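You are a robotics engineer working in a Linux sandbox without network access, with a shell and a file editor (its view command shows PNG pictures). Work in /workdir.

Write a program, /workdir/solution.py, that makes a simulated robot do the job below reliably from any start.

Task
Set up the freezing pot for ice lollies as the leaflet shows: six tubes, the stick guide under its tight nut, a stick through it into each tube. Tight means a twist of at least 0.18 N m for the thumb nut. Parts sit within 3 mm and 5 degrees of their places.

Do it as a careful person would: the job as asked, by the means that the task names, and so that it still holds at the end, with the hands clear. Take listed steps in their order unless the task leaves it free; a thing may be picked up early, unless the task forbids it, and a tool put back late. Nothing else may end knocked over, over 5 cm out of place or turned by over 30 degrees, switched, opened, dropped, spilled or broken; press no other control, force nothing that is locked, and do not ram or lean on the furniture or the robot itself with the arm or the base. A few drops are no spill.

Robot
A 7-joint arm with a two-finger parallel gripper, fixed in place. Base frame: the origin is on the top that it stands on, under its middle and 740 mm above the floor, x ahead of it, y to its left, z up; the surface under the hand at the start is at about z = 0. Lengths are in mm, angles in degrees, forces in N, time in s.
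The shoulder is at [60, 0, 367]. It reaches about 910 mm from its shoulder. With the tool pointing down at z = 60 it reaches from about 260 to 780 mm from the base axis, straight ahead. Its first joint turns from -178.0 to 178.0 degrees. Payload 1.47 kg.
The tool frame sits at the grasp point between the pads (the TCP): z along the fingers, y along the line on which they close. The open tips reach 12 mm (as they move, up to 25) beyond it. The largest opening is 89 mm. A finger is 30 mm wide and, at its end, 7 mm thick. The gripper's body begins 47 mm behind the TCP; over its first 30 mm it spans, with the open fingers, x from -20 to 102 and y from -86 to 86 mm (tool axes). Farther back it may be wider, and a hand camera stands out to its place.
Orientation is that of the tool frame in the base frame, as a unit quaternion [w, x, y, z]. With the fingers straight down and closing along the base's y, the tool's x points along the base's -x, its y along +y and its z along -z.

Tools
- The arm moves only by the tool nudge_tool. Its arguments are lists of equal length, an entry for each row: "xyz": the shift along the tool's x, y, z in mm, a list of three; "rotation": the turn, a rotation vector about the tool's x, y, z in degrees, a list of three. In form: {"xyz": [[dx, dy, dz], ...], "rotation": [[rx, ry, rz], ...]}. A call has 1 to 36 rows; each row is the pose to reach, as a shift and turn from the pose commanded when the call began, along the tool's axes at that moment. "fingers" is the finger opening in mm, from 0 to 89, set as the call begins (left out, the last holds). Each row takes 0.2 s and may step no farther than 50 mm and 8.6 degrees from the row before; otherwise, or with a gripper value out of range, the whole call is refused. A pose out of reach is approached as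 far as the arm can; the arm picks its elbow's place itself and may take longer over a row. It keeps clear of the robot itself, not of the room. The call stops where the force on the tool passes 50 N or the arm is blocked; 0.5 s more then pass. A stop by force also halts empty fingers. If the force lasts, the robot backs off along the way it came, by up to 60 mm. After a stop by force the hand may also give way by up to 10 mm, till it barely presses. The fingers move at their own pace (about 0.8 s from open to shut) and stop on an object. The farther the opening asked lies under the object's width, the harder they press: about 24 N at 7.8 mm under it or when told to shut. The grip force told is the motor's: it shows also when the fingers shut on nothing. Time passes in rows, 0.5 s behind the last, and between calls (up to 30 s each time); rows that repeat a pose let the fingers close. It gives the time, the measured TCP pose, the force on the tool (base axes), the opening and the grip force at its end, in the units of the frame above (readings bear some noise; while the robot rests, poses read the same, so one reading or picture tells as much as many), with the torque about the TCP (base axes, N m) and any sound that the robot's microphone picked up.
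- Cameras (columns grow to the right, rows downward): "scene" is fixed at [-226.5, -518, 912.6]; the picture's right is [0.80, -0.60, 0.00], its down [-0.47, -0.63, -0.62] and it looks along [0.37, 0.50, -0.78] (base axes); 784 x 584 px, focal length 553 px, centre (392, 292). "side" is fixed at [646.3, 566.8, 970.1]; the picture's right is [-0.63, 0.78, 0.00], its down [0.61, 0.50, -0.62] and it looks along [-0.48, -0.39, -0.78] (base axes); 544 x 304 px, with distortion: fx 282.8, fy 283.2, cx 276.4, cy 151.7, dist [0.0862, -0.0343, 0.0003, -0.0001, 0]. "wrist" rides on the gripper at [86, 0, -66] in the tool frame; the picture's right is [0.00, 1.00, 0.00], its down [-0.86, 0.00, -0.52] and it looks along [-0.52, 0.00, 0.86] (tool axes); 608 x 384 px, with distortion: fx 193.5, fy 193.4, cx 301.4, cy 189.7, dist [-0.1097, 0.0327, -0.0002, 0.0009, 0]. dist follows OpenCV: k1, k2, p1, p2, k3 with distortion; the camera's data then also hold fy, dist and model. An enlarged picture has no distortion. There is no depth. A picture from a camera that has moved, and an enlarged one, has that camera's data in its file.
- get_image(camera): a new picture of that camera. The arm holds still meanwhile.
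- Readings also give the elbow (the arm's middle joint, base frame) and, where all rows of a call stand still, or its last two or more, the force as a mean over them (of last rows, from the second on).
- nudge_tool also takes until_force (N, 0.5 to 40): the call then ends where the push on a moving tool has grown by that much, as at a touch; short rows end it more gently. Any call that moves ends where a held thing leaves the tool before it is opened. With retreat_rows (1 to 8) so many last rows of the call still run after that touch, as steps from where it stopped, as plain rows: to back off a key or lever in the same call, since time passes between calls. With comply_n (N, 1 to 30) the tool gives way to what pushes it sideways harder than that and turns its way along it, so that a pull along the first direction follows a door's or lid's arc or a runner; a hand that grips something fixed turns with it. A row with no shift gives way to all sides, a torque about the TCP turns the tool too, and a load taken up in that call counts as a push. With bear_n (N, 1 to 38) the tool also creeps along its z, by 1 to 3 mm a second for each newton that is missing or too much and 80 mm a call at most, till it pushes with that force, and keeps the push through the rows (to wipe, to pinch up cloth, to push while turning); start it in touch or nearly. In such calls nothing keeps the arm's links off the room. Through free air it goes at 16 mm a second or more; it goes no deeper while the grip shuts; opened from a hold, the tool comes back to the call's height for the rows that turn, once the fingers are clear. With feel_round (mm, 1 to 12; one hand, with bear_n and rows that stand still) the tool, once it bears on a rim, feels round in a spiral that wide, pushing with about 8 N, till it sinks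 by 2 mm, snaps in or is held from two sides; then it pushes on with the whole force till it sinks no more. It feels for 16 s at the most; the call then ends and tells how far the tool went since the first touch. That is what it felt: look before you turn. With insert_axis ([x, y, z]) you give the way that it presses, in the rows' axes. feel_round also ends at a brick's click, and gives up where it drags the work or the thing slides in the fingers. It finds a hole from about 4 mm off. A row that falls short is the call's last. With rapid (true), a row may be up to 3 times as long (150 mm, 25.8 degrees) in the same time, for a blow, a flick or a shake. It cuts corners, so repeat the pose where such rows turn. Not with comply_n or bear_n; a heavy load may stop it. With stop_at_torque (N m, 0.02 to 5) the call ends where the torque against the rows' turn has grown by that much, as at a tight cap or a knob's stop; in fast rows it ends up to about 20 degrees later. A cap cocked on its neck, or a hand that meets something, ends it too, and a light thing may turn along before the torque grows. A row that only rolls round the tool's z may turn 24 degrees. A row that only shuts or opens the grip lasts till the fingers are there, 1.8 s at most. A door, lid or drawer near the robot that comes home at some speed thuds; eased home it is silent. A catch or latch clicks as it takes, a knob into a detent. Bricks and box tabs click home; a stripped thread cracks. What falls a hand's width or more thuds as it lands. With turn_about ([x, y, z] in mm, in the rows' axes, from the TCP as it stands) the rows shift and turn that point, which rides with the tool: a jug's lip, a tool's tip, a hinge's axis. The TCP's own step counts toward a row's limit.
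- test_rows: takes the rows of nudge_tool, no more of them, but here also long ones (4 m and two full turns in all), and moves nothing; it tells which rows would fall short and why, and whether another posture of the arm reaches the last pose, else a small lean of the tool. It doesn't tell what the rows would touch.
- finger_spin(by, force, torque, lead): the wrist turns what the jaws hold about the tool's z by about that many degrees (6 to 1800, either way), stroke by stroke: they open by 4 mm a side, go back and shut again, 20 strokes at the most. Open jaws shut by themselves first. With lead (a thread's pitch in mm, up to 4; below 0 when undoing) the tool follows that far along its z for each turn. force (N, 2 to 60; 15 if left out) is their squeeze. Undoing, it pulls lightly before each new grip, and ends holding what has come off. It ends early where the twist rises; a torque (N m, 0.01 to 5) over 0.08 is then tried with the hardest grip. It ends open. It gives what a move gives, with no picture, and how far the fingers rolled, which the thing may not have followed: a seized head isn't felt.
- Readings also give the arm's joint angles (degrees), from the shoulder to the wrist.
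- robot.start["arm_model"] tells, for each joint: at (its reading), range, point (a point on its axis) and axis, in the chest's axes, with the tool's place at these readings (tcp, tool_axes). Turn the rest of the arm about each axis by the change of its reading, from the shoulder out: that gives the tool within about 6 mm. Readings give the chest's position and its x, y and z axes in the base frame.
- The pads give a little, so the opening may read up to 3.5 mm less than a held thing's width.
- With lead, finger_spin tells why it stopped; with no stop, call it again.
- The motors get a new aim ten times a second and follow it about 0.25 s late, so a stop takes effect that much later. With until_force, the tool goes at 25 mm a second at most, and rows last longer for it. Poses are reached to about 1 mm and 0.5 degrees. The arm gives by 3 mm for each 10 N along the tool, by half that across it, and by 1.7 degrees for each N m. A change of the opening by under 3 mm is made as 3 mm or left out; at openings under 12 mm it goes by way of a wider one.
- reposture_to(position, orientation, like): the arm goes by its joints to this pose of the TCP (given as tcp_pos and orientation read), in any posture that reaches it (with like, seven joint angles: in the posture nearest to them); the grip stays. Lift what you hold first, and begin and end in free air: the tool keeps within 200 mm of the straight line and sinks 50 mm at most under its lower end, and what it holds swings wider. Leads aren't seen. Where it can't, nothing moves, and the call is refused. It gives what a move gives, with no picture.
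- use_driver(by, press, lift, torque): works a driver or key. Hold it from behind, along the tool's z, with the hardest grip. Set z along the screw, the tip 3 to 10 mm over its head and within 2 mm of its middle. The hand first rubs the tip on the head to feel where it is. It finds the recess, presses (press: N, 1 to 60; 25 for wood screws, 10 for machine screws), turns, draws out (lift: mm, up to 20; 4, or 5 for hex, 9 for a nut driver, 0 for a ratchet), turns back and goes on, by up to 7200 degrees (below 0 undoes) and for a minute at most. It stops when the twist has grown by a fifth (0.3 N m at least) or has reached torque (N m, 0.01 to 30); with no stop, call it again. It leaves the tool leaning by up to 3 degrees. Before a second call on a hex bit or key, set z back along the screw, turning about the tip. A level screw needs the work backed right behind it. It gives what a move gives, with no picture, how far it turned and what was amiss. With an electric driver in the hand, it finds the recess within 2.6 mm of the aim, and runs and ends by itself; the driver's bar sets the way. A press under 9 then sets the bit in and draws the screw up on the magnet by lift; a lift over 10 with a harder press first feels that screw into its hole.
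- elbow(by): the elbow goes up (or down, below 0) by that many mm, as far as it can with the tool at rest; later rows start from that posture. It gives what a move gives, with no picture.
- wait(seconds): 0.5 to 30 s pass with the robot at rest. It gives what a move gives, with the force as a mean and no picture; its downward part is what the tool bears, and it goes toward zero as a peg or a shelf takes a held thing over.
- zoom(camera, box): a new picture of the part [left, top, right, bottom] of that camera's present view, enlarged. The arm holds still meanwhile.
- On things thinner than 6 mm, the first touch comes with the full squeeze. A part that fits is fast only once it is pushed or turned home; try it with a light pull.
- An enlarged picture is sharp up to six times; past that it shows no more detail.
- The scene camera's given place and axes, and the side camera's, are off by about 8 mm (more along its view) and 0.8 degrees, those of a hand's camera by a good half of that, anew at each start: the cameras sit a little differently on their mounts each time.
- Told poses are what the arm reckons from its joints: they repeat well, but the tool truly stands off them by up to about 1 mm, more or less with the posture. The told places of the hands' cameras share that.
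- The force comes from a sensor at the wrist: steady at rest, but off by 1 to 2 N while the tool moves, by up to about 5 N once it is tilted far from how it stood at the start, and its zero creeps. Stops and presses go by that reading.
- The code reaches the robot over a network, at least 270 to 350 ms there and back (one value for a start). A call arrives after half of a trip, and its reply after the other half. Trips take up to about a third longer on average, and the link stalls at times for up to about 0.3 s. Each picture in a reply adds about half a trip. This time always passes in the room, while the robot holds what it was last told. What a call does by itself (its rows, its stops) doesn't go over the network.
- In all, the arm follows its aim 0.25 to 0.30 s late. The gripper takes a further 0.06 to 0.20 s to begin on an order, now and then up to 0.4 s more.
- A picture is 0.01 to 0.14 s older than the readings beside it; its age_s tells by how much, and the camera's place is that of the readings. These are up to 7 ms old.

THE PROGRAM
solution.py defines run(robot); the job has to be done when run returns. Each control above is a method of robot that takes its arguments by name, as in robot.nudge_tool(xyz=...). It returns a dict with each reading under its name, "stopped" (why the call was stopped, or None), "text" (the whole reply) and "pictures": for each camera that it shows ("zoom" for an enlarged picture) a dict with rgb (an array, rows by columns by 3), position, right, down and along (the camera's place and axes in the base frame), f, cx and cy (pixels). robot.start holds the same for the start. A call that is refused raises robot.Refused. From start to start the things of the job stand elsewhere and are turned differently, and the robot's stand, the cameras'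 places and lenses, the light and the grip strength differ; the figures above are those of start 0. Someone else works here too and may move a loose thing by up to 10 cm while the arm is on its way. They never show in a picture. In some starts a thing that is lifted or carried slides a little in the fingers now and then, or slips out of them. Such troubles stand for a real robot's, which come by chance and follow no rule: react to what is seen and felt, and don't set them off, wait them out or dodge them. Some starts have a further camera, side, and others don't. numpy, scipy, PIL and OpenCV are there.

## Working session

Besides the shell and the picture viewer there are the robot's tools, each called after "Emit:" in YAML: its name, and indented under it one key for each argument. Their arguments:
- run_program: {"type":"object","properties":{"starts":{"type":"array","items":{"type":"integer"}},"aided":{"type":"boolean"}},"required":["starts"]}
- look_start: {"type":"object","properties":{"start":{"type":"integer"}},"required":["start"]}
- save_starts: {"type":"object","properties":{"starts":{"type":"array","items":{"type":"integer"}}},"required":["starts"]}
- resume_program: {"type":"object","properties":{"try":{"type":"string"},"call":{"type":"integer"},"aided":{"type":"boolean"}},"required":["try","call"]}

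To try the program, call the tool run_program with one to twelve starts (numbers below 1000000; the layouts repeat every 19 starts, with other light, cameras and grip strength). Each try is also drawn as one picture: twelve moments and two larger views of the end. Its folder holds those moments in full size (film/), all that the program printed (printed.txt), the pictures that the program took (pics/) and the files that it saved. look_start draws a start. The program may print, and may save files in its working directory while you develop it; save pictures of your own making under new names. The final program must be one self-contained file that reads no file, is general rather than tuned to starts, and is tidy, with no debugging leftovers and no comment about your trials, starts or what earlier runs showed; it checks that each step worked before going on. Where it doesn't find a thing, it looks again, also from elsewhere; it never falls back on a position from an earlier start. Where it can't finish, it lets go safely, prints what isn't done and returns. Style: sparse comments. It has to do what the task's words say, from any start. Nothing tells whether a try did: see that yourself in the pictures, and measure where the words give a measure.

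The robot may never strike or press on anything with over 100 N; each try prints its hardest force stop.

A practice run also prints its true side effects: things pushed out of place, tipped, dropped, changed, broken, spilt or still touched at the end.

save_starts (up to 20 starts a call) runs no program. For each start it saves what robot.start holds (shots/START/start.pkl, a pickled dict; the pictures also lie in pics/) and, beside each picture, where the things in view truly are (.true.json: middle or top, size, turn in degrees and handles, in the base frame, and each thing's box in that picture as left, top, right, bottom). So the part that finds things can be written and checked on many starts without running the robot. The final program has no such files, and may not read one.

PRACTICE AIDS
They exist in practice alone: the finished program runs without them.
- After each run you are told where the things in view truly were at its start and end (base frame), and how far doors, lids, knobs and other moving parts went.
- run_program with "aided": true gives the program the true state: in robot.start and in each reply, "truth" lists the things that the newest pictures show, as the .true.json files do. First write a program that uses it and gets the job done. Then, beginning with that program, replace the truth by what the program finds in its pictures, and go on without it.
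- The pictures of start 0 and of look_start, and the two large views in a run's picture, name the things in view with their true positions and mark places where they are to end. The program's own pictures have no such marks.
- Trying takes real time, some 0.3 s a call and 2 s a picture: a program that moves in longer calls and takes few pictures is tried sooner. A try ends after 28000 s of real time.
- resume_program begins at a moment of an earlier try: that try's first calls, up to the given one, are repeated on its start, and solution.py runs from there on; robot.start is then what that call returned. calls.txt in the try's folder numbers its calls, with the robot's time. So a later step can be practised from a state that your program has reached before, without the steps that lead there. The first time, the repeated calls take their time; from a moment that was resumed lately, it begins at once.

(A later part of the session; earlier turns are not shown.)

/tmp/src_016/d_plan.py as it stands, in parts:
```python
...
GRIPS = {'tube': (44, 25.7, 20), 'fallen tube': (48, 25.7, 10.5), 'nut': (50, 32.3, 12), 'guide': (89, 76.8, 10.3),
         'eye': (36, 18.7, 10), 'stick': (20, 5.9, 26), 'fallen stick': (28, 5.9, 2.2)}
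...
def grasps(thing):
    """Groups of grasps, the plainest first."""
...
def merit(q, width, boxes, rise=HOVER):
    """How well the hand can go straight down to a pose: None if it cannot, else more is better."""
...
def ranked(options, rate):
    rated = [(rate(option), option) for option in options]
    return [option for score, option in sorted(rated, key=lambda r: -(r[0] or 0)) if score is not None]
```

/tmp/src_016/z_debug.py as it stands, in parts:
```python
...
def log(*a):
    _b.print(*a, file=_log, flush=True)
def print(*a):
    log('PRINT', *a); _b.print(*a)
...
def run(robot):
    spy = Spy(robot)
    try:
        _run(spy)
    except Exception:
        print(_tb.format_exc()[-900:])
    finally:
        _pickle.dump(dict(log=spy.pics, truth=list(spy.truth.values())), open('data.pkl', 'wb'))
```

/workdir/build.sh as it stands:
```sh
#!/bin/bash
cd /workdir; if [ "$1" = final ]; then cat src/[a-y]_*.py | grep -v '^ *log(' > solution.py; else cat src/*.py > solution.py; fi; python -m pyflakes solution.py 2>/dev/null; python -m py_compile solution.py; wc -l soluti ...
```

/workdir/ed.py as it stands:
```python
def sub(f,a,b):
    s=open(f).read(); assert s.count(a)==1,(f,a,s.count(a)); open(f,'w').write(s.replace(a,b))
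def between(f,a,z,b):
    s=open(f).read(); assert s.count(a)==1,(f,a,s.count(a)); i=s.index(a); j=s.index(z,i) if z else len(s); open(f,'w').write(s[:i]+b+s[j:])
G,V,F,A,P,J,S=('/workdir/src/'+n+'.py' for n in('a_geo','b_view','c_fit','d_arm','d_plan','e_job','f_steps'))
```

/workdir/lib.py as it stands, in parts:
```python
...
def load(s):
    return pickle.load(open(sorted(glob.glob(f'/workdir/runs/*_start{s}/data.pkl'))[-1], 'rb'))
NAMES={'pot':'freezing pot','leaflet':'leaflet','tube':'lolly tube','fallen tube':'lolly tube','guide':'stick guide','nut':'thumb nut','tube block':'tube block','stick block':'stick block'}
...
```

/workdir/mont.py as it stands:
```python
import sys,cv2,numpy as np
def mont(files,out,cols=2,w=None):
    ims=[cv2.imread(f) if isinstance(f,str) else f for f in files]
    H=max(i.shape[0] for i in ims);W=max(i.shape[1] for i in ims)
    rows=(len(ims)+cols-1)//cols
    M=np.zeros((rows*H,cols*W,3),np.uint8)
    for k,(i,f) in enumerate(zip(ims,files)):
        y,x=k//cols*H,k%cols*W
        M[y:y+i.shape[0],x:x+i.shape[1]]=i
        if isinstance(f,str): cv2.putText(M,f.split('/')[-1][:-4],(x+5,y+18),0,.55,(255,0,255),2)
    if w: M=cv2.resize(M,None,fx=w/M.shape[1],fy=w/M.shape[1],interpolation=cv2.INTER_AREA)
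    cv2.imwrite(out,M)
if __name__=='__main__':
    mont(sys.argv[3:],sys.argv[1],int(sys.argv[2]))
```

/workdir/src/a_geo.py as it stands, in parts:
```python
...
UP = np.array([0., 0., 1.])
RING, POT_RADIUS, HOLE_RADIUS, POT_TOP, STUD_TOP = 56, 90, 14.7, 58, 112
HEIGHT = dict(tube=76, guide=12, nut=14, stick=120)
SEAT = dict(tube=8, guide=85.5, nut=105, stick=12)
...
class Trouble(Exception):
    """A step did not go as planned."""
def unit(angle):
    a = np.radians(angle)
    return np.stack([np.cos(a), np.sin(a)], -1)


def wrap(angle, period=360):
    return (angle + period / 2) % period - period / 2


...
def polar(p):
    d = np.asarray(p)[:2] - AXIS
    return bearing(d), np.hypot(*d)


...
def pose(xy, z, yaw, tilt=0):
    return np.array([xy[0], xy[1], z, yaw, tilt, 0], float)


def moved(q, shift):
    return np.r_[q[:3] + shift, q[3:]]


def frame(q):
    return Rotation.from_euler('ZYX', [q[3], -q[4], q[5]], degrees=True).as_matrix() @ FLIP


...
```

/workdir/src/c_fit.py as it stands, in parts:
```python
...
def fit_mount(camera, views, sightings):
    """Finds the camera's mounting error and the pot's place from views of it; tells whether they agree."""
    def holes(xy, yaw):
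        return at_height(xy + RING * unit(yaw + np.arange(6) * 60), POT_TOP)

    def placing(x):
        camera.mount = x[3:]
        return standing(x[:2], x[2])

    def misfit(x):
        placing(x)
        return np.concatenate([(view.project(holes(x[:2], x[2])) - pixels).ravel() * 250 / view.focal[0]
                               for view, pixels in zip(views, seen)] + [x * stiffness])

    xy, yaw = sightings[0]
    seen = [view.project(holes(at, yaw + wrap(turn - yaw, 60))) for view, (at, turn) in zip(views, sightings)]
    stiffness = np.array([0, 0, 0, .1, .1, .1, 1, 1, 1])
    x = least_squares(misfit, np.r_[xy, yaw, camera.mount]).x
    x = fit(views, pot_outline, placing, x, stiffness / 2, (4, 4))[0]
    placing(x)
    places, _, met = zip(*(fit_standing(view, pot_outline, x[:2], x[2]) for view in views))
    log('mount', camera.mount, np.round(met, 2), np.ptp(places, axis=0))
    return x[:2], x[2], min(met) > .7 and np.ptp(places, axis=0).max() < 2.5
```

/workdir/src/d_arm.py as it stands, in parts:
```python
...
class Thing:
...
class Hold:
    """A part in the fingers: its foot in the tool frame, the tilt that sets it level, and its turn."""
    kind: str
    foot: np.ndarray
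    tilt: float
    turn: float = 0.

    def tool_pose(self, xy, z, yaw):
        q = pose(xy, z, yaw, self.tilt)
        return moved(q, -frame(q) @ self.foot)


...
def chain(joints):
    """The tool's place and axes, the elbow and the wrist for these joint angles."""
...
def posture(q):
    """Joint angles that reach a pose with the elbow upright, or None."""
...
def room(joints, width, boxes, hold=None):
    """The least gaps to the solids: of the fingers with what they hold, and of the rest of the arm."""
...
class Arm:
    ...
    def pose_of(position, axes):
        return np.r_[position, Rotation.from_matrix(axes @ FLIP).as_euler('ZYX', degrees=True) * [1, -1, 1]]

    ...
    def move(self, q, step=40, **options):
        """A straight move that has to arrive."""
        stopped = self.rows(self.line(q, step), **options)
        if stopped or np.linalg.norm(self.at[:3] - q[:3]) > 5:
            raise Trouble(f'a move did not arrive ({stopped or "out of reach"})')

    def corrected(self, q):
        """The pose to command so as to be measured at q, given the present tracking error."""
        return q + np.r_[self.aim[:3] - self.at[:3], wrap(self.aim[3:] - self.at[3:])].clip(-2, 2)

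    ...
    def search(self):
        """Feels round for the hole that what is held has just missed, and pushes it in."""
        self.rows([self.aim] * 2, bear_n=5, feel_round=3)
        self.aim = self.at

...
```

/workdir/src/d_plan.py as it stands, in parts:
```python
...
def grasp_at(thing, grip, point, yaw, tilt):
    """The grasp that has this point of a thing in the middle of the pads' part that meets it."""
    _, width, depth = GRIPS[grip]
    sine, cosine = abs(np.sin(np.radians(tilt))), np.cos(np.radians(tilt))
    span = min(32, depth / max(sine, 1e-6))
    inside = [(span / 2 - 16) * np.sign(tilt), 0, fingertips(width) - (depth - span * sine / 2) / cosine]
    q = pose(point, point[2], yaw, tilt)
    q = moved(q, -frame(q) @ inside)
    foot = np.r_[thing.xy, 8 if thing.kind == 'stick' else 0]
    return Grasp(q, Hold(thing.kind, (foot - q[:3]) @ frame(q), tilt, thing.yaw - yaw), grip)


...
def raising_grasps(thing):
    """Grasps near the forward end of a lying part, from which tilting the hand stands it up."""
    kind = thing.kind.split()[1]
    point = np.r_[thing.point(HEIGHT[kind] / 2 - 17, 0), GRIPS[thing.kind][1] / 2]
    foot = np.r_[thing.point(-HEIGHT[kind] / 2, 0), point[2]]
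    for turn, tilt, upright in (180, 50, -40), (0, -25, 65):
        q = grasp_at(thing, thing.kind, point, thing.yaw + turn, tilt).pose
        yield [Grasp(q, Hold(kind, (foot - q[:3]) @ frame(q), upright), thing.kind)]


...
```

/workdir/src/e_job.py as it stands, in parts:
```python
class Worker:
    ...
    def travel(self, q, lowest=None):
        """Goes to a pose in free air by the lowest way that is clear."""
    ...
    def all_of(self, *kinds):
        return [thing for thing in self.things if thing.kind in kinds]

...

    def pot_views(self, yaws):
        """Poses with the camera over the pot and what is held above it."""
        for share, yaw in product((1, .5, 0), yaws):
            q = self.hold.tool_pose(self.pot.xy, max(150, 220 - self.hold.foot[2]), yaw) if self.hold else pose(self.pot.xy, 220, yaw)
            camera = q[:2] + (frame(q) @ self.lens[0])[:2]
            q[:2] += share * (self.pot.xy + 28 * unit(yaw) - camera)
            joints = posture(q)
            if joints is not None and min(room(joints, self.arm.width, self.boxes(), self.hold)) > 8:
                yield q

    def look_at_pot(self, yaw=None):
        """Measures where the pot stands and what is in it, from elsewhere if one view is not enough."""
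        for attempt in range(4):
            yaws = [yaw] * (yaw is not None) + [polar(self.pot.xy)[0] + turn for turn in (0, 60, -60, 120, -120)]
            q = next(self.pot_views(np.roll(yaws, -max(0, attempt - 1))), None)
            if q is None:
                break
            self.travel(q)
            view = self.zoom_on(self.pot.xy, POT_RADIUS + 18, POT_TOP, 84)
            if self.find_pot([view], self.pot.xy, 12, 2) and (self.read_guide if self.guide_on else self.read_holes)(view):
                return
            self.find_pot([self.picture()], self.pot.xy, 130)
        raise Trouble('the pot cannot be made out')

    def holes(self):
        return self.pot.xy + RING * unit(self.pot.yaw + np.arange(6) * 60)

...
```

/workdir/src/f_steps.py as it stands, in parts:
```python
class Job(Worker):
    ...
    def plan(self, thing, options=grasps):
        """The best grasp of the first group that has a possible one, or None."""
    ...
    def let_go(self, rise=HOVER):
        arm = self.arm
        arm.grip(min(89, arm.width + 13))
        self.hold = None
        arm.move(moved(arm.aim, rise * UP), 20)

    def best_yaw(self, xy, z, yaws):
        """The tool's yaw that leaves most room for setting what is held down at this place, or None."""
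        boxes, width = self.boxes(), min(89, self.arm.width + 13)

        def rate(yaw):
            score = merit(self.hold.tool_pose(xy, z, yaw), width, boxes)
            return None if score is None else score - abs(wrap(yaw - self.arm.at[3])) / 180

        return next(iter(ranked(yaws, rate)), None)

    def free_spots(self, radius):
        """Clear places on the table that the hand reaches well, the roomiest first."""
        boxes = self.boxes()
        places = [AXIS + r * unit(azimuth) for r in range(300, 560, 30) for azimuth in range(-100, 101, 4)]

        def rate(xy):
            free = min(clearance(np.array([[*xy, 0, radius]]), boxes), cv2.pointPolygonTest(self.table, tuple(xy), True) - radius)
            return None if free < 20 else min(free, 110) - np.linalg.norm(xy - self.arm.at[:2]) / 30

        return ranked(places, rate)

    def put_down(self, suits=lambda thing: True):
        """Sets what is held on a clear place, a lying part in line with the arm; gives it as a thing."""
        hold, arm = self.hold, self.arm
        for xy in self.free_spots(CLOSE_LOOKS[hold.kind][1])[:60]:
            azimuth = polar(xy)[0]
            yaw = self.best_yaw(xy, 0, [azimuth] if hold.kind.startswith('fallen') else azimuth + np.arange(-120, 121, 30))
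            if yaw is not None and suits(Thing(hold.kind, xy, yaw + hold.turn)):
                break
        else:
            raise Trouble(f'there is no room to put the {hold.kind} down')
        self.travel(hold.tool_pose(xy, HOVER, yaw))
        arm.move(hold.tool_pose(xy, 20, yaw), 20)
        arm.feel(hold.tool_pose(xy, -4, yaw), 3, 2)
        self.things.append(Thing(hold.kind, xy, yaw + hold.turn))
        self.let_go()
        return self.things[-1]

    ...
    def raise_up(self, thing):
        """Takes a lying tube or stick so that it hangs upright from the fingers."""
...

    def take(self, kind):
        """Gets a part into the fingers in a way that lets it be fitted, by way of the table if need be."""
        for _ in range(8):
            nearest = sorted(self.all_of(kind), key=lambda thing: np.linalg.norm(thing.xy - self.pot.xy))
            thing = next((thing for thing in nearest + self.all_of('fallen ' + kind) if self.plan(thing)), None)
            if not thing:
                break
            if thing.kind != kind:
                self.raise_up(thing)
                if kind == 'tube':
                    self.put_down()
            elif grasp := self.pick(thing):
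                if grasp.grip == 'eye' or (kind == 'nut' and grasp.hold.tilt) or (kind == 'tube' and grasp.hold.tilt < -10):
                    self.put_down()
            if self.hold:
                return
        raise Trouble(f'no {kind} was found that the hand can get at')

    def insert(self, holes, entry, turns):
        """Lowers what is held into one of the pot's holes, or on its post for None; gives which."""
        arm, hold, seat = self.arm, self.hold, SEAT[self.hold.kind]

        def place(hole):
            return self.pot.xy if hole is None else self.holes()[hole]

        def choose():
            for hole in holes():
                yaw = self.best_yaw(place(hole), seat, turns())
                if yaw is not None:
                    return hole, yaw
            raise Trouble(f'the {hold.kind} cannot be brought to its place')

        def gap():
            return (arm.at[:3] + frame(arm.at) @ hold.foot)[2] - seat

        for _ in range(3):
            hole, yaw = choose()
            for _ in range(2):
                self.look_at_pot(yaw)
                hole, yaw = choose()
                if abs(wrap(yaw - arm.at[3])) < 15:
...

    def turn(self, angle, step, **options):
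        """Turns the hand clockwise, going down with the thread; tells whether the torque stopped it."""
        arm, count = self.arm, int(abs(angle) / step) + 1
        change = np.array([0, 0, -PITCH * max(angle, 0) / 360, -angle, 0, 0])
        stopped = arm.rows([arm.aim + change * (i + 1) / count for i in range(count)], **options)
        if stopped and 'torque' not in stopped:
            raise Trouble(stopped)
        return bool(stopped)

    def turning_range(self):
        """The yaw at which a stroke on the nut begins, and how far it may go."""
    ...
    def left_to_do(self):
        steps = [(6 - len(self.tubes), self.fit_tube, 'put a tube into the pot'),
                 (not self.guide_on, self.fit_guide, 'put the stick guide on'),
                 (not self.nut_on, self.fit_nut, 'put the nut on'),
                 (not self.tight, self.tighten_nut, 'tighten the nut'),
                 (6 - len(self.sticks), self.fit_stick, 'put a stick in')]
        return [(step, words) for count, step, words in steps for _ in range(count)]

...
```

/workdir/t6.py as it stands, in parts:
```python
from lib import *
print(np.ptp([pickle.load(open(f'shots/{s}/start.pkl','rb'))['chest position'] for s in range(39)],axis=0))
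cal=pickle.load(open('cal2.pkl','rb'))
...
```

Emit:
run_program:
  starts: [77,79,80,81,82,83]
  aided: true

```text
start 77: the program ran to its end; ended at 64 s after 39 calls; force stops 0; side effects: none; picture: runs/018_start77/film.png
truly, at the start (base frame, mm): freezing pot middle [569.0, -61.0, 56.0], turned 34.0 degrees; lolly tube middle [462.0, -281.0, 38.0], turned -55.0 degrees; lolly tube middle [588.0, -251.0, 38.0], turned 42.0 degrees; lolly tube middle [670.0, -355.0, 38.0], turned 167.0 degrees; lolly tube middle [777.0, -46.0, 38.0], turned 4.0 degrees; lolly tube middle [527.0, -228.0, 38.0], turned 85.0 degrees; lolly tube middle [681.0, -162.0, 38.0], turned 156.0 degrees; stick guide middle [388.0, 27.0, 6.0], turned 130.0 degrees; bamboo stick middle [345.0, 321.0, 68.0], turned 166.0 degrees; bamboo stick middle [303.0, 332.0, 68.0], turned 166.0 degrees; bamboo stick middle [335.0, 277.0, 68.0], turned 166.0 degrees; bamboo stick middle [292.0, 288.0, 68.0], turned 166.0 degrees; bamboo stick middle [324.0, 234.0, 68.0], turned 166.0 degrees; bamboo stick middle [281.0, 244.0, 68.0], turned 166.0 degrees; thumb nut middle [451.0, -156.0, 7.0], turned -172.0 degrees; leaflet middle [245.0, -328.0, 133.0], turned 141.0 degrees
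truly, at the end (base frame, mm): freezing pot middle [569.0, -61.0, 56.0], turned 34.0 degrees; lolly tube middle [462.0, -281.0, 38.0], turned -55.0 degrees; lolly tube middle [588.0, -251.0, 38.0], turned 42.0 degrees; lolly tube middle [670.0, -355.0, 38.0], turned 167.0 degrees; lolly tube middle [777.0, -46.0, 38.0], turned 4.0 degrees; lolly tube middle [527.0, -228.0, 38.0], turned 85.0 degrees; lolly tube middle [681.0, -162.0, 38.0], turned 156.0 degrees; stick guide middle [388.0, 27.0, 6.0], turned 130.0 degrees; bamboo stick middle [345.0, 321.0, 68.0], turned 166.0 degrees; bamboo stick middle [303.0, 332.0, 68.0], turned 166.0 degrees; bamboo stick middle [335.0, 277.0, 68.0], turned 166.0 degrees; bamboo stick middle [292.0, 288.0, 68.0], turned 166.0 degrees; bamboo stick middle [324.0, 234.0, 68.0], turned 166.0 degrees; bamboo stick middle [281.0, 244.0, 68.0], turned 166.0 degrees; thumb nut middle [451.0, -156.0, 7.0], turned -172.0 degrees; leaflet middle [245.0, -328.0, 133.0], turned 141.0 degrees
Traceback (most recent call last):
  File "solution.py", line 1353, in run
    _run(spy)
    ~~~~^^^^^
  File "solution.py", line 1313, in run
    job.work()
    ~~~~~~~~^^
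  File "solution.py", line 1290, in work
    self.survey()
    ~~~~~~~~~~~^^
  File "solution.py", line 840, in survey
    self.look_at_pot()
    ~~~~~~~~~~~~~~~~^^
  File "solution.py", line 894, in look_at_pot
    if self.find_pot([view], self.pot.xy, 12, 2) and (self.read_guide if self.guide_on else self.read_holes)(view):
       ~~~~~~~~~~~~~^^^^^^^^^^^^^^^^^^^^^^^^^^^^
  File "solution.py", line 819, in find_pot
    kinds = ['pot'] + ['filled pot', 'covered pot'] * self.calibrated
                      ~~~~~~~~~~~~~~~~~~~~~~~~~~~~~~^~~~~~~~~~~~~~~~~
TypeError: can't multiply sequence by non-int of type 'numpy.bool'

start 79: the program ran to its end; ended at 63 s after 39 calls; force stops 0; side effects: none; picture: runs/018_start79/film.png
truly, at the start (base frame, mm): freezing pot middle [384.0, 139.0, 56.0], turned -4.0 degrees; lolly tube middle [650.0, 86.0, 38.0], turned 12.0 degrees; lolly tube middle [629.0, 15.0, 38.0], turned 67.0 degrees; lolly tube middle [600.0, 429.0, 38.0], turned -120.0 degrees; lolly tube middle [799.0, 188.0, 38.0], turned -125.0 degrees; lolly tube middle [540.0, 59.0, 38.0], turned -155.0 degrees; lolly tube middle [517.0, 394.0, 38.0], turned 32.0 degrees; stick guide middle [233.0, -26.0, 6.0], turned -135.0 degrees; bamboo stick middle [193.0, -299.0, 68.0], turned -112.0 degrees; bamboo stick middle [177.0, -340.0, 68.0], turned -112.0 degrees; bamboo stick middle [235.0, -316.0, 68.0], turned -112.0 degrees; bamboo stick middle [218.0, -357.0, 68.0], turned -112.0 degrees; bamboo stick middle [276.0, -333.0, 68.0], turned -112.0 degrees; bamboo stick middle [260.0, -374.0, 68.0], turned -112.0 degrees; thumb nut middle [513.0, 289.0, 7.0], turned -96.0 degrees; leaflet middle [665.0, -207.0, 133.0], turned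 -141.0 degrees
truly, at the end (base frame, mm): freezing pot middle [384.0, 139.0, 56.0], turned -4.0 degrees; lolly tube middle [650.0, 86.0, 38.0], turned 12.0 degrees; lolly tube middle [629.0, 15.0, 38.0], turned 67.0 degrees; lolly tube middle [600.0, 429.0, 38.0], turned -120.0 degrees; lolly tube middle [799.0, 188.0, 38.0], turned -125.0 degrees; lolly tube middle [540.0, 59.0, 38.0], turned -155.0 degrees; lolly tube middle [517.0, 394.0, 38.0], turned 32.0 degrees; stick guide middle [233.0, -26.0, 6.0], turned -135.0 degrees; bamboo stick middle [193.0, -299.0, 68.0], turned -112.0 degrees; bamboo stick middle [177.0, -340.0, 68.0], turned -112.0 degrees; bamboo stick middle [235.0, -316.0, 68.0], turned -112.0 degrees; bamboo stick middle [218.0, -357.0, 68.0], turned -112.0 degrees; bamboo stick middle [276.0, -333.0, 68.0], turned -112.0 degrees; bamboo stick middle [260.0, -374.0, 68.0], turned -112.0 degrees; thumb nut middle [513.0, 289.0, 7.0], turned -96.0 degrees; tube block middle [665.0, 269.0, 16.0], turned -135.0 degrees
Traceback (most recent call last):
  File "solution.py", line 1353, in run
    _run(spy)
    ~~~~^^^^^
  File "solution.py", line 1313, in run
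    job.work()
    ~~~~~~~~^^
  File "solution.py", line 1290, in work
    self.survey()
    ~~~~~~~~~~~^^
  File "solution.py", line 840, in survey
    self.look_at_pot()
    ~~~~~~~~~~~~~~~~^^
  File "solution.py", line 894, in look_at_pot
    if self.find_pot([view], self.pot.xy, 12, 2) and (self.read_guide if self.guide_on else self.read_holes)(view):
       ~~~~~~~~~~~~~^^^^^^^^^^^^^^^^^^^^^^^^^^^^
  File "solution.py", line 819, in find_pot
    kinds = ['pot'] + ['filled pot', 'covered pot'] * self.calibrated
                      ~~~~~~~~~~~~~~~~~~~~~~~~~~~~~~^~~~~~~~~~~~~~~~~
TypeError: can't multiply sequence by non-int of type 'numpy.bool'

start 80: the program ran to its end; ended at 63 s after 40 calls; force stops 0; side effects: none; picture: runs/018_start80/film.png
truly, at the start (base frame, mm): freezing pot middle [308.0, 196.0, 56.0], turned -11.0 degrees; lolly tube middle [251.0, 355.0, 38.0], turned 45.0 degrees; lolly tube middle [58.0, 582.0, 38.0], turned 179.0 degrees; lolly tube middle [360.0, 680.0, 38.0], turned -118.0 degrees; lolly tube middle [278.0, 432.0, 38.0], turned -176.0 degrees; lolly tube middle [359.0, 415.0, 38.0], turned 149.0 degrees; lolly tube middle [118.0, 518.0, 38.0], turned -137.0 degrees; stick guide middle [241.0, -53.0, 6.0], turned -92.0 degrees; bamboo stick middle [245.0, -171.0, 68.0], turned -127.0 degrees; bamboo stick middle [219.0, -206.0, 68.0], turned -127.0 degrees; bamboo stick middle [281.0, -198.0, 68.0], turned -127.0 degrees; bamboo stick middle [255.0, -233.0, 68.0], turned -127.0 degrees; bamboo stick middle [317.0, -224.0, 68.0], turned -127.0 degrees; bamboo stick middle [291.0, -260.0, 68.0], turned -127.0 degrees; thumb nut middle [383.0, 542.0, 7.0], turned 167.0 degrees; leaflet middle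 [616.0, 217.0, 133.0], turned -79.0 degrees
truly, at the end (base frame, mm): freezing pot middle [308.0, 196.0, 56.0], turned -11.0 degrees; lolly tube middle [251.0, 355.0, 38.0], turned 45.0 degrees; lolly tube middle [58.0, 582.0, 38.0], turned 179.0 degrees; lolly tube middle [360.0, 680.0, 38.0], turned -118.0 degrees; lolly tube middle [278.0, 432.0, 38.0], turned -176.0 degrees; lolly tube middle [359.0, 415.0, 38.0], turned 149.0 degrees; lolly tube middle [118.0, 518.0, 38.0], turned -137.0 degrees; stick guide middle [241.0, -53.0, 6.0], turned -92.0 degrees; bamboo stick middle [245.0, -171.0, 68.0], turned -127.0 degrees; bamboo stick middle [219.0, -206.0, 68.0], turned -127.0 degrees; bamboo stick middle [281.0, -198.0, 68.0], turned -127.0 degrees; bamboo stick middle [255.0, -233.0, 68.0], turned -127.0 degrees; bamboo stick middle [317.0, -224.0, 68.0], turned -127.0 degrees; bamboo stick middle [291.0, -260.0, 68.0], turned -127.0 degrees; thumb nut middle [383.0, 542.0, 7.0], turned 167.0 degrees; leaflet middle [616.0, 217.0, 133.0], turned -79.0 degrees
Traceback (most recent call last):
  File "solution.py", line 1353, in run
    _run(spy)
    ~~~~^^^^^
  File "solution.py", line 1313, in run
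    job.work()
    ~~~~~~~~^^
  File "solution.py", line 1290, in work
    self.survey()
    ~~~~~~~~~~~^^
  File "solution.py", line 840, in survey
    self.look_at_pot()
    ~~~~~~~~~~~~~~~~^^
  File "solution.py", line 894, in look_at_pot
    if self.find_pot([view], self.pot.xy, 12, 2) and (self.read_guide if self.guide_on else self.read_holes)(view):
       ~~~~~~~~~~~~~^^^^^^^^^^^^^^^^^^^^^^^^^^^^
  File "solution.py", line 819, in find_pot
    kinds = ['pot'] + ['filled pot', 'covered pot'] * self.calibrated
                      ~~~~~~~~~~~~~~~~~~~~~~~~~~~~~~^~~~~~~~~~~~~~~~~
TypeError: can't multiply sequence by non-int of type 'numpy.bool'

start 81: the program ran to its end; ended at 62 s after 39 calls; force stops 0; side effects: none; picture: runs/018_start81/film.png
truly, at the start (base frame, mm): freezing pot middle [312.0, -62.0, 56.0], turned -136.0 degrees; lolly tube middle [369.0, 147.0, 38.0], turned -94.0 degrees; lolly tube middle [451.0, -1.0, 38.0], turned 83.0 degrees; lolly tube middle [394.0, 209.0, 38.0], turned -111.0 degrees; lolly tube middle [514.0, 275.0, 38.0], turned -124.0 degrees; lolly tube middle [359.0, 84.0, 38.0], turned -120.0 degrees; lolly tube middle [748.0, 88.0, 38.0], turned -129.0 degrees; stick guide middle [144.0, -166.0, 6.0], turned -130.0 degrees; bamboo stick middle [67.0, -289.0, 68.0], turned -116.0 degrees; bamboo stick middle [48.0, -328.0, 68.0], turned -116.0 degrees; bamboo stick middle [107.0, -308.0, 68.0], turned -116.0 degrees; bamboo stick middle [88.0, -348.0, 68.0], turned -116.0 degrees; bamboo stick middle [148.0, -328.0, 68.0], turned -116.0 degrees; bamboo stick middle [129.0, -368.0, 68.0], turned -116.0 degrees; thumb nut middle [520.0, 94.0, 7.0], turned -158.0 degrees; stick block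 middle [98.0, -328.0, 19.0], turned -116.0 degrees
truly, at the end (base frame, mm): freezing pot middle [312.0, -62.0, 56.0], turned -136.0 degrees; lolly tube middle [369.0, 147.0, 38.0], turned -94.0 degrees; lolly tube middle [451.0, -1.0, 38.0], turned 83.0 degrees; lolly tube middle [394.0, 209.0, 38.0], turned -111.0 degrees; lolly tube middle [514.0, 275.0, 38.0], turned -124.0 degrees; lolly tube middle [359.0, 84.0, 38.0], turned -120.0 degrees; lolly tube middle [748.0, 88.0, 38.0], turned -129.0 degrees; stick guide middle [144.0, -166.0, 6.0], turned -130.0 degrees; bamboo stick middle [67.0, -289.0, 68.0], turned -116.0 degrees; bamboo stick middle [48.0, -328.0, 68.0], turned -116.0 degrees; bamboo stick middle [107.0, -308.0, 68.0], turned -116.0 degrees; bamboo stick middle [88.0, -348.0, 68.0], turned -116.0 degrees; bamboo stick middle [148.0, -328.0, 68.0], turned -116.0 degrees; bamboo stick middle [129.0, -368.0, 68.0], turned -116.0 degrees; thumb nut middle [520.0, 94.0, 7.0], turned -158.0 degrees; stick block middle [98.0, -328.0, 19.0], turned -116.0 degrees
Traceback (most recent call last):
  File "solution.py", line 1353, in run
    _run(spy)
    ~~~~^^^^^
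  File "solution.py", line 1313, in run
    job.work()
    ~~~~~~~~^^
  File "solution.py", line 1290, in work
    self.survey()
    ~~~~~~~~~~~^^
  File "solution.py", line 840, in survey
    self.look_at_pot()
    ~~~~~~~~~~~~~~~~^^
  File "solution.py", line 894, in look_at_pot
    if self.find_pot([view], self.pot.xy, 12, 2) and (self.read_guide if self.guide_on else self.read_holes)(view):
       ~~~~~~~~~~~~~^^^^^^^^^^^^^^^^^^^^^^^^^^^^
  File "solution.py", line 819, in find_pot
    kinds = ['pot'] + ['filled pot', 'covered pot'] * self.calibrated
                      ~~~~~~~~~~~~~~~~~~~~~~~~~~~~~~^~~~~~~~~~~~~~~~~
TypeError: can't multiply sequence by non-int of type 'numpy.bool'

start 82: the program ran to its end; ended at 64 s after 39 calls; force stops 0; side effects: none; picture: runs/018_start82/film.png
truly, at the start (base frame, mm): freezing pot middle [441.0, -247.0, 56.0], turned 172.0 degrees; lolly tube middle [477.0, -533.0, 38.0], turned 123.0 degrees; lolly tube middle [196.0, -265.0, 38.0], turned -149.0 degrees; lolly tube middle [289.0, -752.0, 38.0], turned -26.0 degrees; lolly tube middle [472.0, -631.0, 38.0], turned 120.0 degrees; lolly tube middle [142.0, -383.0, 38.0], turned 99.0 degrees; lolly tube middle [285.0, -447.0, 38.0], turned -81.0 degrees; stick guide middle [215.0, -70.0, 6.0], turned 80.0 degrees; bamboo stick middle [329.0, 124.0, 68.0], turned 66.0 degrees; bamboo stick middle [346.0, 165.0, 68.0], turned 66.0 degrees; bamboo stick middle [287.0, 142.0, 68.0], turned 66.0 degrees; bamboo stick middle [305.0, 183.0, 68.0], turned 66.0 degrees; bamboo stick middle [246.0, 161.0, 68.0], turned 66.0 degrees; bamboo stick middle [264.0, 201.0, 68.0], turned 66.0 degrees; thumb nut middle [166.0, -213.0, 7.0], turned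 -83.0 degrees; tube block middle [270.0, -610.0, 16.0], turned 90.0 degrees
truly, at the end (base frame, mm): freezing pot middle [441.0, -247.0, 56.0], turned 172.0 degrees; lolly tube middle [477.0, -533.0, 38.0], turned 123.0 degrees; lolly tube middle [196.0, -265.0, 38.0], turned -149.0 degrees; lolly tube middle [289.0, -752.0, 38.0], turned -26.0 degrees; lolly tube middle [472.0, -631.0, 38.0], turned 120.0 degrees; lolly tube middle [142.0, -383.0, 38.0], turned 99.0 degrees; lolly tube middle [285.0, -447.0, 38.0], turned -81.0 degrees; stick guide middle [215.0, -70.0, 6.0], turned 80.0 degrees; bamboo stick middle [329.0, 124.0, 68.0], turned 66.0 degrees; bamboo stick middle [346.0, 165.0, 68.0], turned 66.0 degrees; bamboo stick middle [287.0, 142.0, 68.0], turned 66.0 degrees; bamboo stick middle [305.0, 183.0, 68.0], turned 66.0 degrees; bamboo stick middle [246.0, 161.0, 68.0], turned 66.0 degrees; bamboo stick middle [264.0, 201.0, 68.0], turned 66.0 degrees; thumb nut middle [166.0, -213.0, 7.0], turned -83.0 degrees; stick block middle [296.0, 162.0, 19.0], turned 66.0 degrees
Traceback (most recent call last):
  File "solution.py", line 1353, in run
    _run(spy)
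    ~~~~^^^^^
  File "solution.py", line 1313, in run
    job.work()
    ~~~~~~~~^^
  File "solution.py", line 1290, in work
    self.survey()
    ~~~~~~~~~~~^^
  File "solution.py", line 840, in survey
    self.look_at_pot()
    ~~~~~~~~~~~~~~~~^^
  File "solution.py", line 894, in look_at_pot
    if self.find_pot([view], self.pot.xy, 12, 2) and (self.read_guide if self.guide_on else self.read_holes)(view):
       ~~~~~~~~~~~~~^^^^^^^^^^^^^^^^^^^^^^^^^^^^
  File "solution.py", line 819, in find_pot
    kinds = ['pot'] + ['filled pot', 'covered pot'] * self.calibrated
                      ~~~~~~~~~~~~~~~~~~~~~~~~~~~~~~^~~~~~~~~~~~~~~~~
TypeError: can't multiply sequence by non-int of type 'numpy.bool'

start 83: the program ran to its end; ended at 65 s after 38 calls; force stops 0; side effects: none; picture: runs/018_start83/film.png
truly, at the start (base frame, mm): freezing pot middle [344.0, 175.0, 56.0], turned 89.0 degrees; lolly tube middle [209.0, 353.0, 38.0], turned -136.0 degrees; lolly tube middle [467.0, 704.0, 38.0], turned -161.0 degrees; lolly tube middle [325.0, 313.0, 38.0], turned 96.0 degrees; lolly tube middle [282.0, 388.0, 38.0], turned 99.0 degrees; lolly tube middle [177.0, 594.0, 38.0], turned 175.0 degrees; lolly tube middle [192.0, 154.0, 38.0], turned 24.0 degrees; stick guide middle [290.0, -53.0, 6.0], turned -92.0 degrees; bamboo stick middle [240.0, -192.0, 68.0], turned -96.0 degrees; bamboo stick middle [236.0, -236.0, 68.0], turned -96.0 degrees; bamboo stick middle [285.0, -197.0, 68.0], turned -96.0 degrees; bamboo stick middle [280.0, -240.0, 68.0], turned -96.0 degrees; bamboo stick middle [330.0, -201.0, 68.0], turned -96.0 degrees; bamboo stick middle [325.0, -245.0, 68.0], turned -96.0 degrees; thumb nut middle [117.0, 390.0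, 7.0], turned -50.0 degrees; tube block middle [280.0, 560.0, 16.0], turned -90.0 degrees
truly, at the end (base frame, mm): freezing pot middle [344.0, 175.0, 56.0], turned 89.0 degrees; lolly tube middle [209.0, 353.0, 38.0], turned -136.0 degrees; lolly tube middle [467.0, 704.0, 38.0], turned -161.0 degrees; lolly tube middle [325.0, 313.0, 38.0], turned 96.0 degrees; lolly tube middle [282.0, 388.0, 38.0], turned 99.0 degrees; lolly tube middle [177.0, 594.0, 38.0], turned 175.0 degrees; lolly tube middle [192.0, 154.0, 38.0], turned 24.0 degrees; stick guide middle [290.0, -53.0, 6.0], turned -92.0 degrees; bamboo stick middle [240.0, -192.0, 68.0], turned -96.0 degrees; bamboo stick middle [236.0, -236.0, 68.0], turned -96.0 degrees; bamboo stick middle [285.0, -197.0, 68.0], turned -96.0 degrees; bamboo stick middle [280.0, -240.0, 68.0], turned -96.0 degrees; bamboo stick middle [330.0, -201.0, 68.0], turned -96.0 degrees; bamboo stick middle [325.0, -245.0, 68.0], turned -96.0 degrees; thumb nut middle [117.0, 390.0, 7.0], turned -50.0 degrees; leaflet middle [575.0, 273.0, 133.0], turned -90.0 degrees
Traceback (most recent call last):
  File "solution.py", line 1353, in run
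    _run(spy)
    ~~~~^^^^^
  File "solution.py", line 1313, in run
    job.work()
    ~~~~~~~~^^
  File "solution.py", line 1290, in work
    self.survey()
    ~~~~~~~~~~~^^
  File "solution.py", line 840, in survey
    self.look_at_pot()
    ~~~~~~~~~~~~~~~~^^
  File "solution.py", line 894, in look_at_pot
    if self.find_pot([view], self.pot.xy, 12, 2) and (self.read_guide if self.guide_on else self.read_holes)(view):
       ~~~~~~~~~~~~~^^^^^^^^^^^^^^^^^^^^^^^^^^^^
  File "solution.py", line 819, in find_pot
    kinds = ['pot'] + ['filled pot', 'covered pot'] * self.calibrated
                      ~~~~~~~~~~~~~~~~~~~~~~~~~~~~~~^~~~~~~~~~~~~~~~~
TypeError: can't multiply sequence by non-int of type 'numpy.bool'
```

```bash
cd /workdir && python - <<'E'
from ed import *
sub(F,"min(met) > .7 and np.ptp(places, axis=0).max() < 2.5","bool(min(met) > .7 and np.ptp(places, axis=0).max() < 2.5)")
sub('src/z_debug.py',"print(_tb.format_exc()[-900:])","log(_tb.format_exc()); print('CRASH', _tb.format_exc()[-200:])")
E
rm -rf runs/018_*/data.pkl; ./build.sh
cat > sm.sh <<'E'
#!/bin/bash
# summary of the latest run of each start
for s in "$@"; do d=$(ls -d /workdir/runs/*_start$s | tail -1); echo "== $s ($((s%19))) $(grep '^#.*s ' $d/log.txt | tail -1 | cut -d' ' -f1,2)"
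grep -E '^(insert|searched|PRINT|tight|nut height|REFUSED|mount|ends)' $d/log.txt | sed -E 's/^insert (.)[a-z]* [^[]*\[[^]]*\] ([-0-9.]+) True/\1\2/; s/^searched /→/; s/np.float64//g; s/([0-9]\.[0-9][0-9])[0-9]*/\1/g; s/^tight \[(0, )*/tight [/; s/^mount \[[^]]*\]/cal/; s/PRINT Trouble:/!!/; s/  */ /g' | cut -c1-110 | tr '\n' ';'; echo; done
E
chmod +x sm.sh
```

```text
1357 solution.py
```

Emit:
run_program:
  starts: [81]
  aided: true

```text
start 81: the program ran to its end; ended at 652 s after 365 calls; force stops 0; side effects: none; picture: runs/019_start81/film.png
truly, at the start (base frame, mm): freezing pot middle [312.0, -62.0, 56.0], turned -136.0 degrees; lolly tube middle [369.0, 147.0, 38.0], turned -94.0 degrees; lolly tube middle [451.0, -1.0, 38.0], turned 83.0 degrees; lolly tube middle [394.0, 209.0, 38.0], turned -111.0 degrees; lolly tube middle [514.0, 275.0, 38.0], turned -124.0 degrees; lolly tube middle [359.0, 84.0, 38.0], turned -120.0 degrees; lolly tube middle [748.0, 88.0, 38.0], turned -129.0 degrees; stick guide middle [144.0, -166.0, 6.0], turned -130.0 degrees; bamboo stick middle [67.0, -289.0, 68.0], turned -116.0 degrees; bamboo stick middle [48.0, -328.0, 68.0], turned -116.0 degrees; bamboo stick middle [107.0, -308.0, 68.0], turned -116.0 degrees; bamboo stick middle [88.0, -348.0, 68.0], turned -116.0 degrees; bamboo stick middle [148.0, -328.0, 68.0], turned -116.0 degrees; bamboo stick middle [129.0, -368.0, 68.0], turned -116.0 degrees; thumb nut middle [520.0, 94.0, 7.0], turned -158.0 degrees; stick block middle [98.0, -328.0, 19.0], turned -116.0 degrees
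truly, at the end (base frame, mm): freezing pot middle [312.0, -62.0, 56.0], turned -136.0 degrees; lolly tube middle [297.0, -7.0, 46.0], turned -145.0 degrees; lolly tube middle [365.0, -76.0, 46.0], turned 63.0 degrees; lolly tube middle [272.0, -101.0, 46.0], turned -131.0 degrees; lolly tube middle [326.0, -116.0, 46.0], turned 170.0 degrees; lolly tube middle [352.0, -22.0, 46.0], turned -126.0 degrees; lolly tube middle [474.0, 349.0, 38.0], turned -94.0 degrees; stick guide middle [144.0, -166.0, 6.0], turned -130.0 degrees; thumb nut middle [520.0, 94.0, 7.0], turned -158.0 degrees; tube block middle [594.0, 198.0, 16.0], turned -135.0 degrees
Trouble: the tube cannot be brought to its place
Trouble: the tube cannot be brought to its place
Trouble: the tube cannot be brought to its place
Trouble: the tube cannot be brought to its place
Trouble: the tube cannot be brought to its place
Trouble: the tube cannot be brought to its place
Not done: put a tube into the pot (1x), put the stick guide on (1x), put the nut on (1x), tighten the nut (1x), put a stick in (6x)
```

```bash
cd /workdir && ./sm.sh 81
```

```text
== 81 (5) #365 652s
cal [1. 1. 1. 1. 1.] [0.17 0.22];t-0.3;t0.1;t-0.4;REFUSED [-25.5 -44.27 0. 169.57 -0. 54.69 -31.76];t-1.0;t-0.2;!! the tube cannot be brought to its place;!! the tube cannot be brought to its place;!! the tube cannot be brought to its place;!! the tube cannot be brought to its place;!! the tube cannot be brought to its place;!! the tube cannot be brought to its place;PRINT Not done: put a tube into the pot (1x), put the stick guide on (1x), put the nut on (1x), tighten the nu;
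```

```bash
cd /workdir && python - <<'E'
from ed import *
between(J,"    def pot_views(self","    def look_at_pot(self",'''    def pot_views(self, yaws):
        """Poses with the camera over the pot and what is held above it."""
        hold = self.hold or Hold('', np.zeros(3), 0)
        for part, yaw in product((1, .5, 0), yaws):
            q = hold.tool_pose(self.pot.xy, max(150, 220 - hold.foot[2]), yaw)
            eye = q[:3] + frame(q) @ self.lens[0]
            ahead = (eye[2] - 70) * np.tan(np.radians(8 - min(0, hold.tilt)))
            q[:2] += part * (self.pot.xy + ahead * unit(yaw) - eye[:2])
            joints = posture(q)
            if joints is not None and min(room(joints, self.arm.width, self.boxes(), self.hold)) > 8:
                yield q

''')
sub(A,'''    """A part in the fingers: its foot in the tool frame, the tilt that sets it level, and its turn."""
    kind: str
    foot: np.ndarray
    tilt: float
    turn: float = 0.
''','''    """A part in the fingers: its foot in the tool frame, the tilt that sets it level, its turn and width."""
    kind: str
    foot: np.ndarray
    tilt: float
    turn: float = 0.
    width: float = 0.
''')
sub(P,"tilt, thing.yaw - yaw), grip)","tilt, thing.yaw - yaw, width), grip)")
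sub(P,"Hold(kind, (foot - q[:3]) @ frame(q), upright), thing.kind)","Hold(kind, (foot - q[:3]) @ frame(q), upright, 0, width), thing.kind)")
sub(P,"""    kind = thing.kind.split()[1]
    point = np.r_[thing.point(HEIGHT[kind] / 2 - 17, 0), GRIPS[thing.kind][1] / 2]""","""    kind, width = thing.kind.split()[1], GRIPS[thing.kind][1]
    point = np.r_[thing.point(HEIGHT[kind] / 2 - 17, 0), width / 2]""")
between(S,"    def best_yaw(self","    def free_spots",'''    def best_yaw(self, hold, xy, z, yaws):
        """The tool's yaw that leaves most room for setting a part down at this place, or None."""
        boxes = self.boxes()

        def rate(yaw):
            score = merit(hold.tool_pose(xy, z, yaw), min(89, hold.width + 13), boxes)
            return None if score is None else score - abs(wrap(yaw - self.arm.at[3])) / 180

        return next(iter(ranked(yaws, rate)), None)

    def place_of(self, hole):
        return self.pot.xy if hole is None else self.holes()[hole]

    def way_in(self, hold):
        """A free hole (None for the post) and the tool's yaw for fitting a part held this way, or None."""
        taken = dict(tube=self.tubes, stick=self.sticks).get(hold.kind)
        yaws = polar(self.pot.xy)[0] + np.arange(-160, 161, 20)
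        if hold.kind == 'guide':
            yaws = self.pot.yaw - hold.turn + np.arange(6) * 60
        for hole in [None] if taken is None else sorted(set(range(6)) - taken, key=lambda k: polar(self.holes()[k])[1]):
            yaw = self.best_yaw(hold, self.place_of(hole), SEAT[hold.kind], yaws)
            if yaw is not None:
                return hole, yaw
        return None

    def fitting_grasps(self, thing):
        """The groups of grasps from which a part can be fitted."""
        for group in grasps(thing):
            hold = group[0].hold
            if group[0].grip != 'eye' and not (thing.kind == 'nut' and hold.tilt) and self.way_in(hold):
                yield group

''')
sub(S,"yaw = self.best_yaw(xy, 0, [azimuth]","yaw = self.best_yaw(hold, xy, 0, [azimuth]")
between(S,"    def take(self","    def turn(self",'''    def take(self, kind):
        """Gets a part into the fingers in a way that lets it be fitted, by way of the table if need be."""
        def first(kind, options):
            nearest = sorted(self.all_of(kind), key=lambda thing: np.linalg.norm(thing.xy - self.pot.xy))
            return next((thing for thing in nearest if self.plan(thing, options)), None)

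        if not next(self.fitting_grasps(Thing(kind, self.pot.xy)), None):
            raise Trouble(f'the hand cannot bring a {kind} to its place')
        for _ in range(8):
            if kind == 'stick' and (thing := first('fallen stick', grasps)):
                self.raise_up(thing)
            elif thing := first(kind, self.fitting_grasps):
                self.pick(thing, self.fitting_grasps)
            elif kind != 'stick' and (thing := first(kind, grasps)):
                self.pick(thing)
                self.put_down()
            elif thing := first('fallen ' + kind, grasps):
                self.raise_up(thing)
                self.put_down()
            if self.hold:
                return
            if not thing:
                break
        raise Trouble(f'no {kind} was found that the hand can get at')

    def insert(self, kind, entry):
        """Takes a part and lowers it past the entry height to its seat in the pot; gives the hole."""
        self.take(kind)
        arm, hold, seat = self.arm, self.hold, SEAT[kind]

        def choose():
            way = self.way_in(hold)
            if not way:
                raise Trouble(f'the {kind} cannot be brought to its place')
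            return way

        def gap():
            return (arm.at[:3] + frame(arm.at) @ hold.foot)[2] - seat

        for _ in range(3):
            hole, yaw = choose()
            for _ in range(2):
                self.look_at_pot(yaw)
                hole, yaw = choose()
                if abs(wrap(yaw - arm.at[3])) < 15:
                    break
            xy = self.place_of(hole)
            self.travel(hold.tool_pose(xy, max(150, entry + 25), yaw))
            log(self.zoom_on(xy, 30, entry - 15, entry + 60).wide)
            above = hold.tool_pose(xy, entry + 20, yaw)
            arm.move(above, 20)
            goal = hold.tool_pose(xy, seat - 5, yaw) + arm.corrected(above) - above
            touched = arm.feel(goal, 3.5, 1.5 if entry - seat < 30 else 4)
            log('insert', kind, hole, xy, round(gap(), 1), touched)
            if gap() > min(10, (entry - seat) / 3):
                arm.search()
                log('searched', round(gap(), 1))
            if touched and gap() < min(20, (entry - seat) / 2):
                self.let_go(70)
                return hole
            arm.move(moved(arm.aim, (150 - seat - gap()) * UP), 20)
        raise Trouble(f'the {kind} does not go into its place')

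    def fit_tube(self):
        hole = self.insert('tube', SEAT['tube'] + HEIGHT['tube'])
        self.look_at_pot(self.arm.at[3])
        if hole not in self.tubes:
            raise Trouble('a tube is not in its hole')

    def fit_guide(self):
        self.insert('guide', STUD_TOP)
        self.look_at_pot(self.arm.at[3])
        if not self.guide_on:
            raise Trouble('the guide is not on the post')

    def fit_nut(self):
        self.insert('nut', STUD_TOP)
        self.nut_on, self.tight = True, False
        self.look_at_pot(self.arm.at[3])
        if not self.nut_on:
            raise Trouble('the nut is not on the stud')

    def fit_stick(self):
        hole = self.insert('stick', STUD_TOP)
        self.look_at_pot(self.arm.at[3])
        if hole not in self.sticks:
            raise Trouble('a stick is not in its tube')

''')
E
./build.sh; cat t7.py; cat > mock.py <<'E'
# kinematic dry run of the whole job on true layouts (no pictures)
import lib
from lib import *
lib.log=lambda *a: None
class Fake:
    class Refused(Exception): pass
    def __init__(s,st): s.start=st
def layout(s):
    T={}
    for f in glob.glob(f'shots/{s}/**/*.true.json',recursive=True):
        d=json.load(open(f)); d=d if isinstance(d,list) else next(v for v in d.values() if isinstance(v,list))
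        for t in d: T[t['name'],tuple(t['centre'])]=t
    return list(T.values())
class MArm(Arm):
    def rows(s,poses,**o):
        for q in poses:
            j=posture(q)
            if j is not None: s.joints=j
        s.at=s.aim=np.array(poses[-1]); s.reply=dict(stopped=None,wrist_torque=[0,0,0])
        if 'fingers' in o: s.width=o['fingers']
    def swing(s,j): s.joints=j; s.at=s.aim=s.pose_of(*chain(j)[:2])
    def feel(s,q,force=4,step=4): s.rows([moved(q,5*UP*(force==3.5))]); return force==3.5
class MJob(Job):
    def look_at(s,t): pass
    def zoom_on(s,*a): return type('V',(),dict(wide=0))
    def open_end(s,t): return t.yaw
    def look_at_pot(s,yaw=None):
        yaws=[yaw]*(yaw is not None)+[polar(s.pot.xy)[0]+t for t in (0,60,-60,120,-120)]
        q=next(s.pot_views(yaws),None)
        if q is None: raise Trouble('no pot view')
        s.travel(q)
    def hover(s,thing,options):
        g=super().hover(thing,options); s.g=g; return g
    def pick(s,thing,options=grasps):
        grip=s.arm.grip; s.arm.grip=lambda w: grip(w or GRIPS[s.g.grip][1])
        g=super().pick(thing,options); del s.arm.grip
        s.out.append(f"{g.grip[0] if g.grip[0]!='f' else 'F'}{g.pose[4]:.0f}".replace('0','',g.pose[4]==0)); return g
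    def fit_tube(s): s.tubes.add(s.insert('tube',84))
    def fit_guide(s): s.insert('guide',112); s.guide_on=True
    def fit_nut(s): s.insert('nut',112); s.nut_on=True
    def tighten_nut(s): s.out.append(f'T{s.turning_range()[1]}'); s.tight=True
    def fit_stick(s): s.sticks.add(s.insert('stick',112))
def make(s,T=None):
    j=MJob(Fake(pickle.load(open(f'shots/{s}/start.pkl','rb')))); j.arm=MArm(j.robot); j.out=[]
    j.arm.swing(posture(pose((410,0),350,0)))
    j.table=np.array([[-100,-800],[850,-800],[850,800],[-100,800]],np.float32)[:,None]
    K={v:k for k,v in NAMES.items() if not k.startswith('fallen')}; K['bamboo stick']='stick'
    for t in T or layout(s):
        th=Thing(('fallen ' if t['tilt']>45 and t['name']!='leaflet' else '')+K[t['name']],np.array(t['centre'][:2]),t['yaw'])
        if th.kind=='pot': j.pot=th
        else: j.things.append(th)
    return j
def dry(j):
    try:
        while j.left_to_do(): j.left_to_do()[0][0]()
    except Trouble as e: j.out.append('!! '+str(e))
    return ' '.join(j.out)
E
ls runs/00[5-9]*/data.pkl runs/013*/data.pkl 2>/dev/null | head -40 | tr '\n' ' '
```

```text
1377 solution.py
from lib import *
def layout(s):
    T={}
    for c in ['scene','wrist','side']:
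        for k in (s,s+19):
            try: t=json.load(open(f'shots/{k}/pics/000_{c}.true.json'))
            except: continue
            for th in t['things']:
                if not any(n==th['name'] and np.hypot(*(np.array(p[:2])-th['centre'][:2]))<8 for n,p in T): T[(th['name'],tuple(th['centre']))]=th
    K={v:k for k,v in NAMES.items()}; K['lolly tube']='tube'; K['bamboo stick']='stick'
    out=[]
    for th in T.values():
        k=K[th['name']]; yaw=th['yaw']
        if th['tilt']>45: k='fallen tube'; yaw+=90
        out.append(Thing(k,np.array(th['centre'][:2]),yaw))
    return out
if __name__=='__main__':
  for s in range(19):
    things=layout(s); o=[]
    for t in things:
        if t.kind in('pot','leaflet','tube block','stick block'): continue
        boxes=np.array(solids(Thing('stand',np.zeros(2)))+[b for u in things if u is not t for b in solids(u)],float)
        for group in grasps(t):
            r=ranked(group,lambda g: merit(g.pose,GRIPS[g.grip][0],boxes))
            if r: break
        if not r: o.append(f'{t.kind} NONE {t.xy}'); continue
        g=r[0]; f,b=room(posture(g.pose),GRIPS[g.grip][0],boxes)
        if g.pose[4] or f<8 or b<15 or g.grip=='eye': o.append(f'{g.grip} r{polar(t.xy)[1]:.0f} t{g.pose[4]:.0f} y{wrap(g.pose[3]-polar(t.xy)[0]):.0f} f{f:.0f} b{b:.0f} {posture(g.pose).round().astype(int).tolist()}'.replace(', ',','))
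    print(s,len(things),' | '.join(o))
runs/008_start0/data.pkl runs/008_start2/data.pkl runs/009_start19/data.pkl runs/009_start20/data.pkl runs/009_start21/data.pkl runs/009_start22/data.pkl runs/009_start23/data.pkl runs/009_start24/data.pkl runs/009_start25/data.pkl runs/009_start26/data.pkl runs/009_start27/data.pkl runs/009_start28/data.pkl runs/013_start38/data.pkl runs/013_start39/data.pkl runs/013_start40/data.pkl runs/013_start41/data.pkl runs/013_start42/data.pkl runs/013_start43/data.pkl runs/013_start44/data.pkl runs/013_start45/data.pkl runs/013_start46/data.pkl runs/013_start47/data.pkl 
```

```bash
cd /workdir && python - <<'E'
from ed import *
between('mock.py',"def layout(s):","class MArm","from t7 import layout\n")
between('mock.py',"    K={v:k","        if th.kind=='pot'","    for th in T or layout(s):\n")
E
cat > t16.py <<'E'
from mock import *
from multiprocessing import Pool
def f(s):
    t=time.time(); j=make(s); return f'{s} r{polar(j.pot.xy)[1]:.0f} {dry(j)} ({time.time()-t:.0f}s)'
if __name__=='__main__':
    print('\n'.join(Pool(4).map(f,range(19))))
E
nproc; python t16.py 2>&1 | tail -22
```

```text
2
    def fit_tube(s): s.tubes.add(s.insert('tube',84))
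                                 ~~~~~~~~^^^^^^^^^^^
  File "<string>", line 1159, in insert
  File "<string>", line 1144, in take
  File "/workdir/mock.py", line 32, in pick
    s.out.append(f"{g.grip[0] if g.grip[0]!='f' else 'F'}{g.pose[4]:.0f}".replace('0','',g.pose[4]==0)); return g
                 ~~~~~~~~~~~~~~~~~~~~~~~~~~~~~~~~~~~~~~~~~~~~~~~~~~~~~~~~~~~~~~~~^^^^^^^^^^^^^^^^^^^^^
TypeError: 'numpy.bool' object cannot be interpreted as an integer
"""

The above exception was the direct cause of the following exception:

Traceback (most recent call last):
  File "/workdir/t16.py", line 6, in <module>
    print('\n'.join(Pool(4).map(f,range(19))))
                    ~~~~~~~~~~~^^^^^^^^^^^^^
TypeError: 'numpy.bool' object cannot be interpreted as an integer
```

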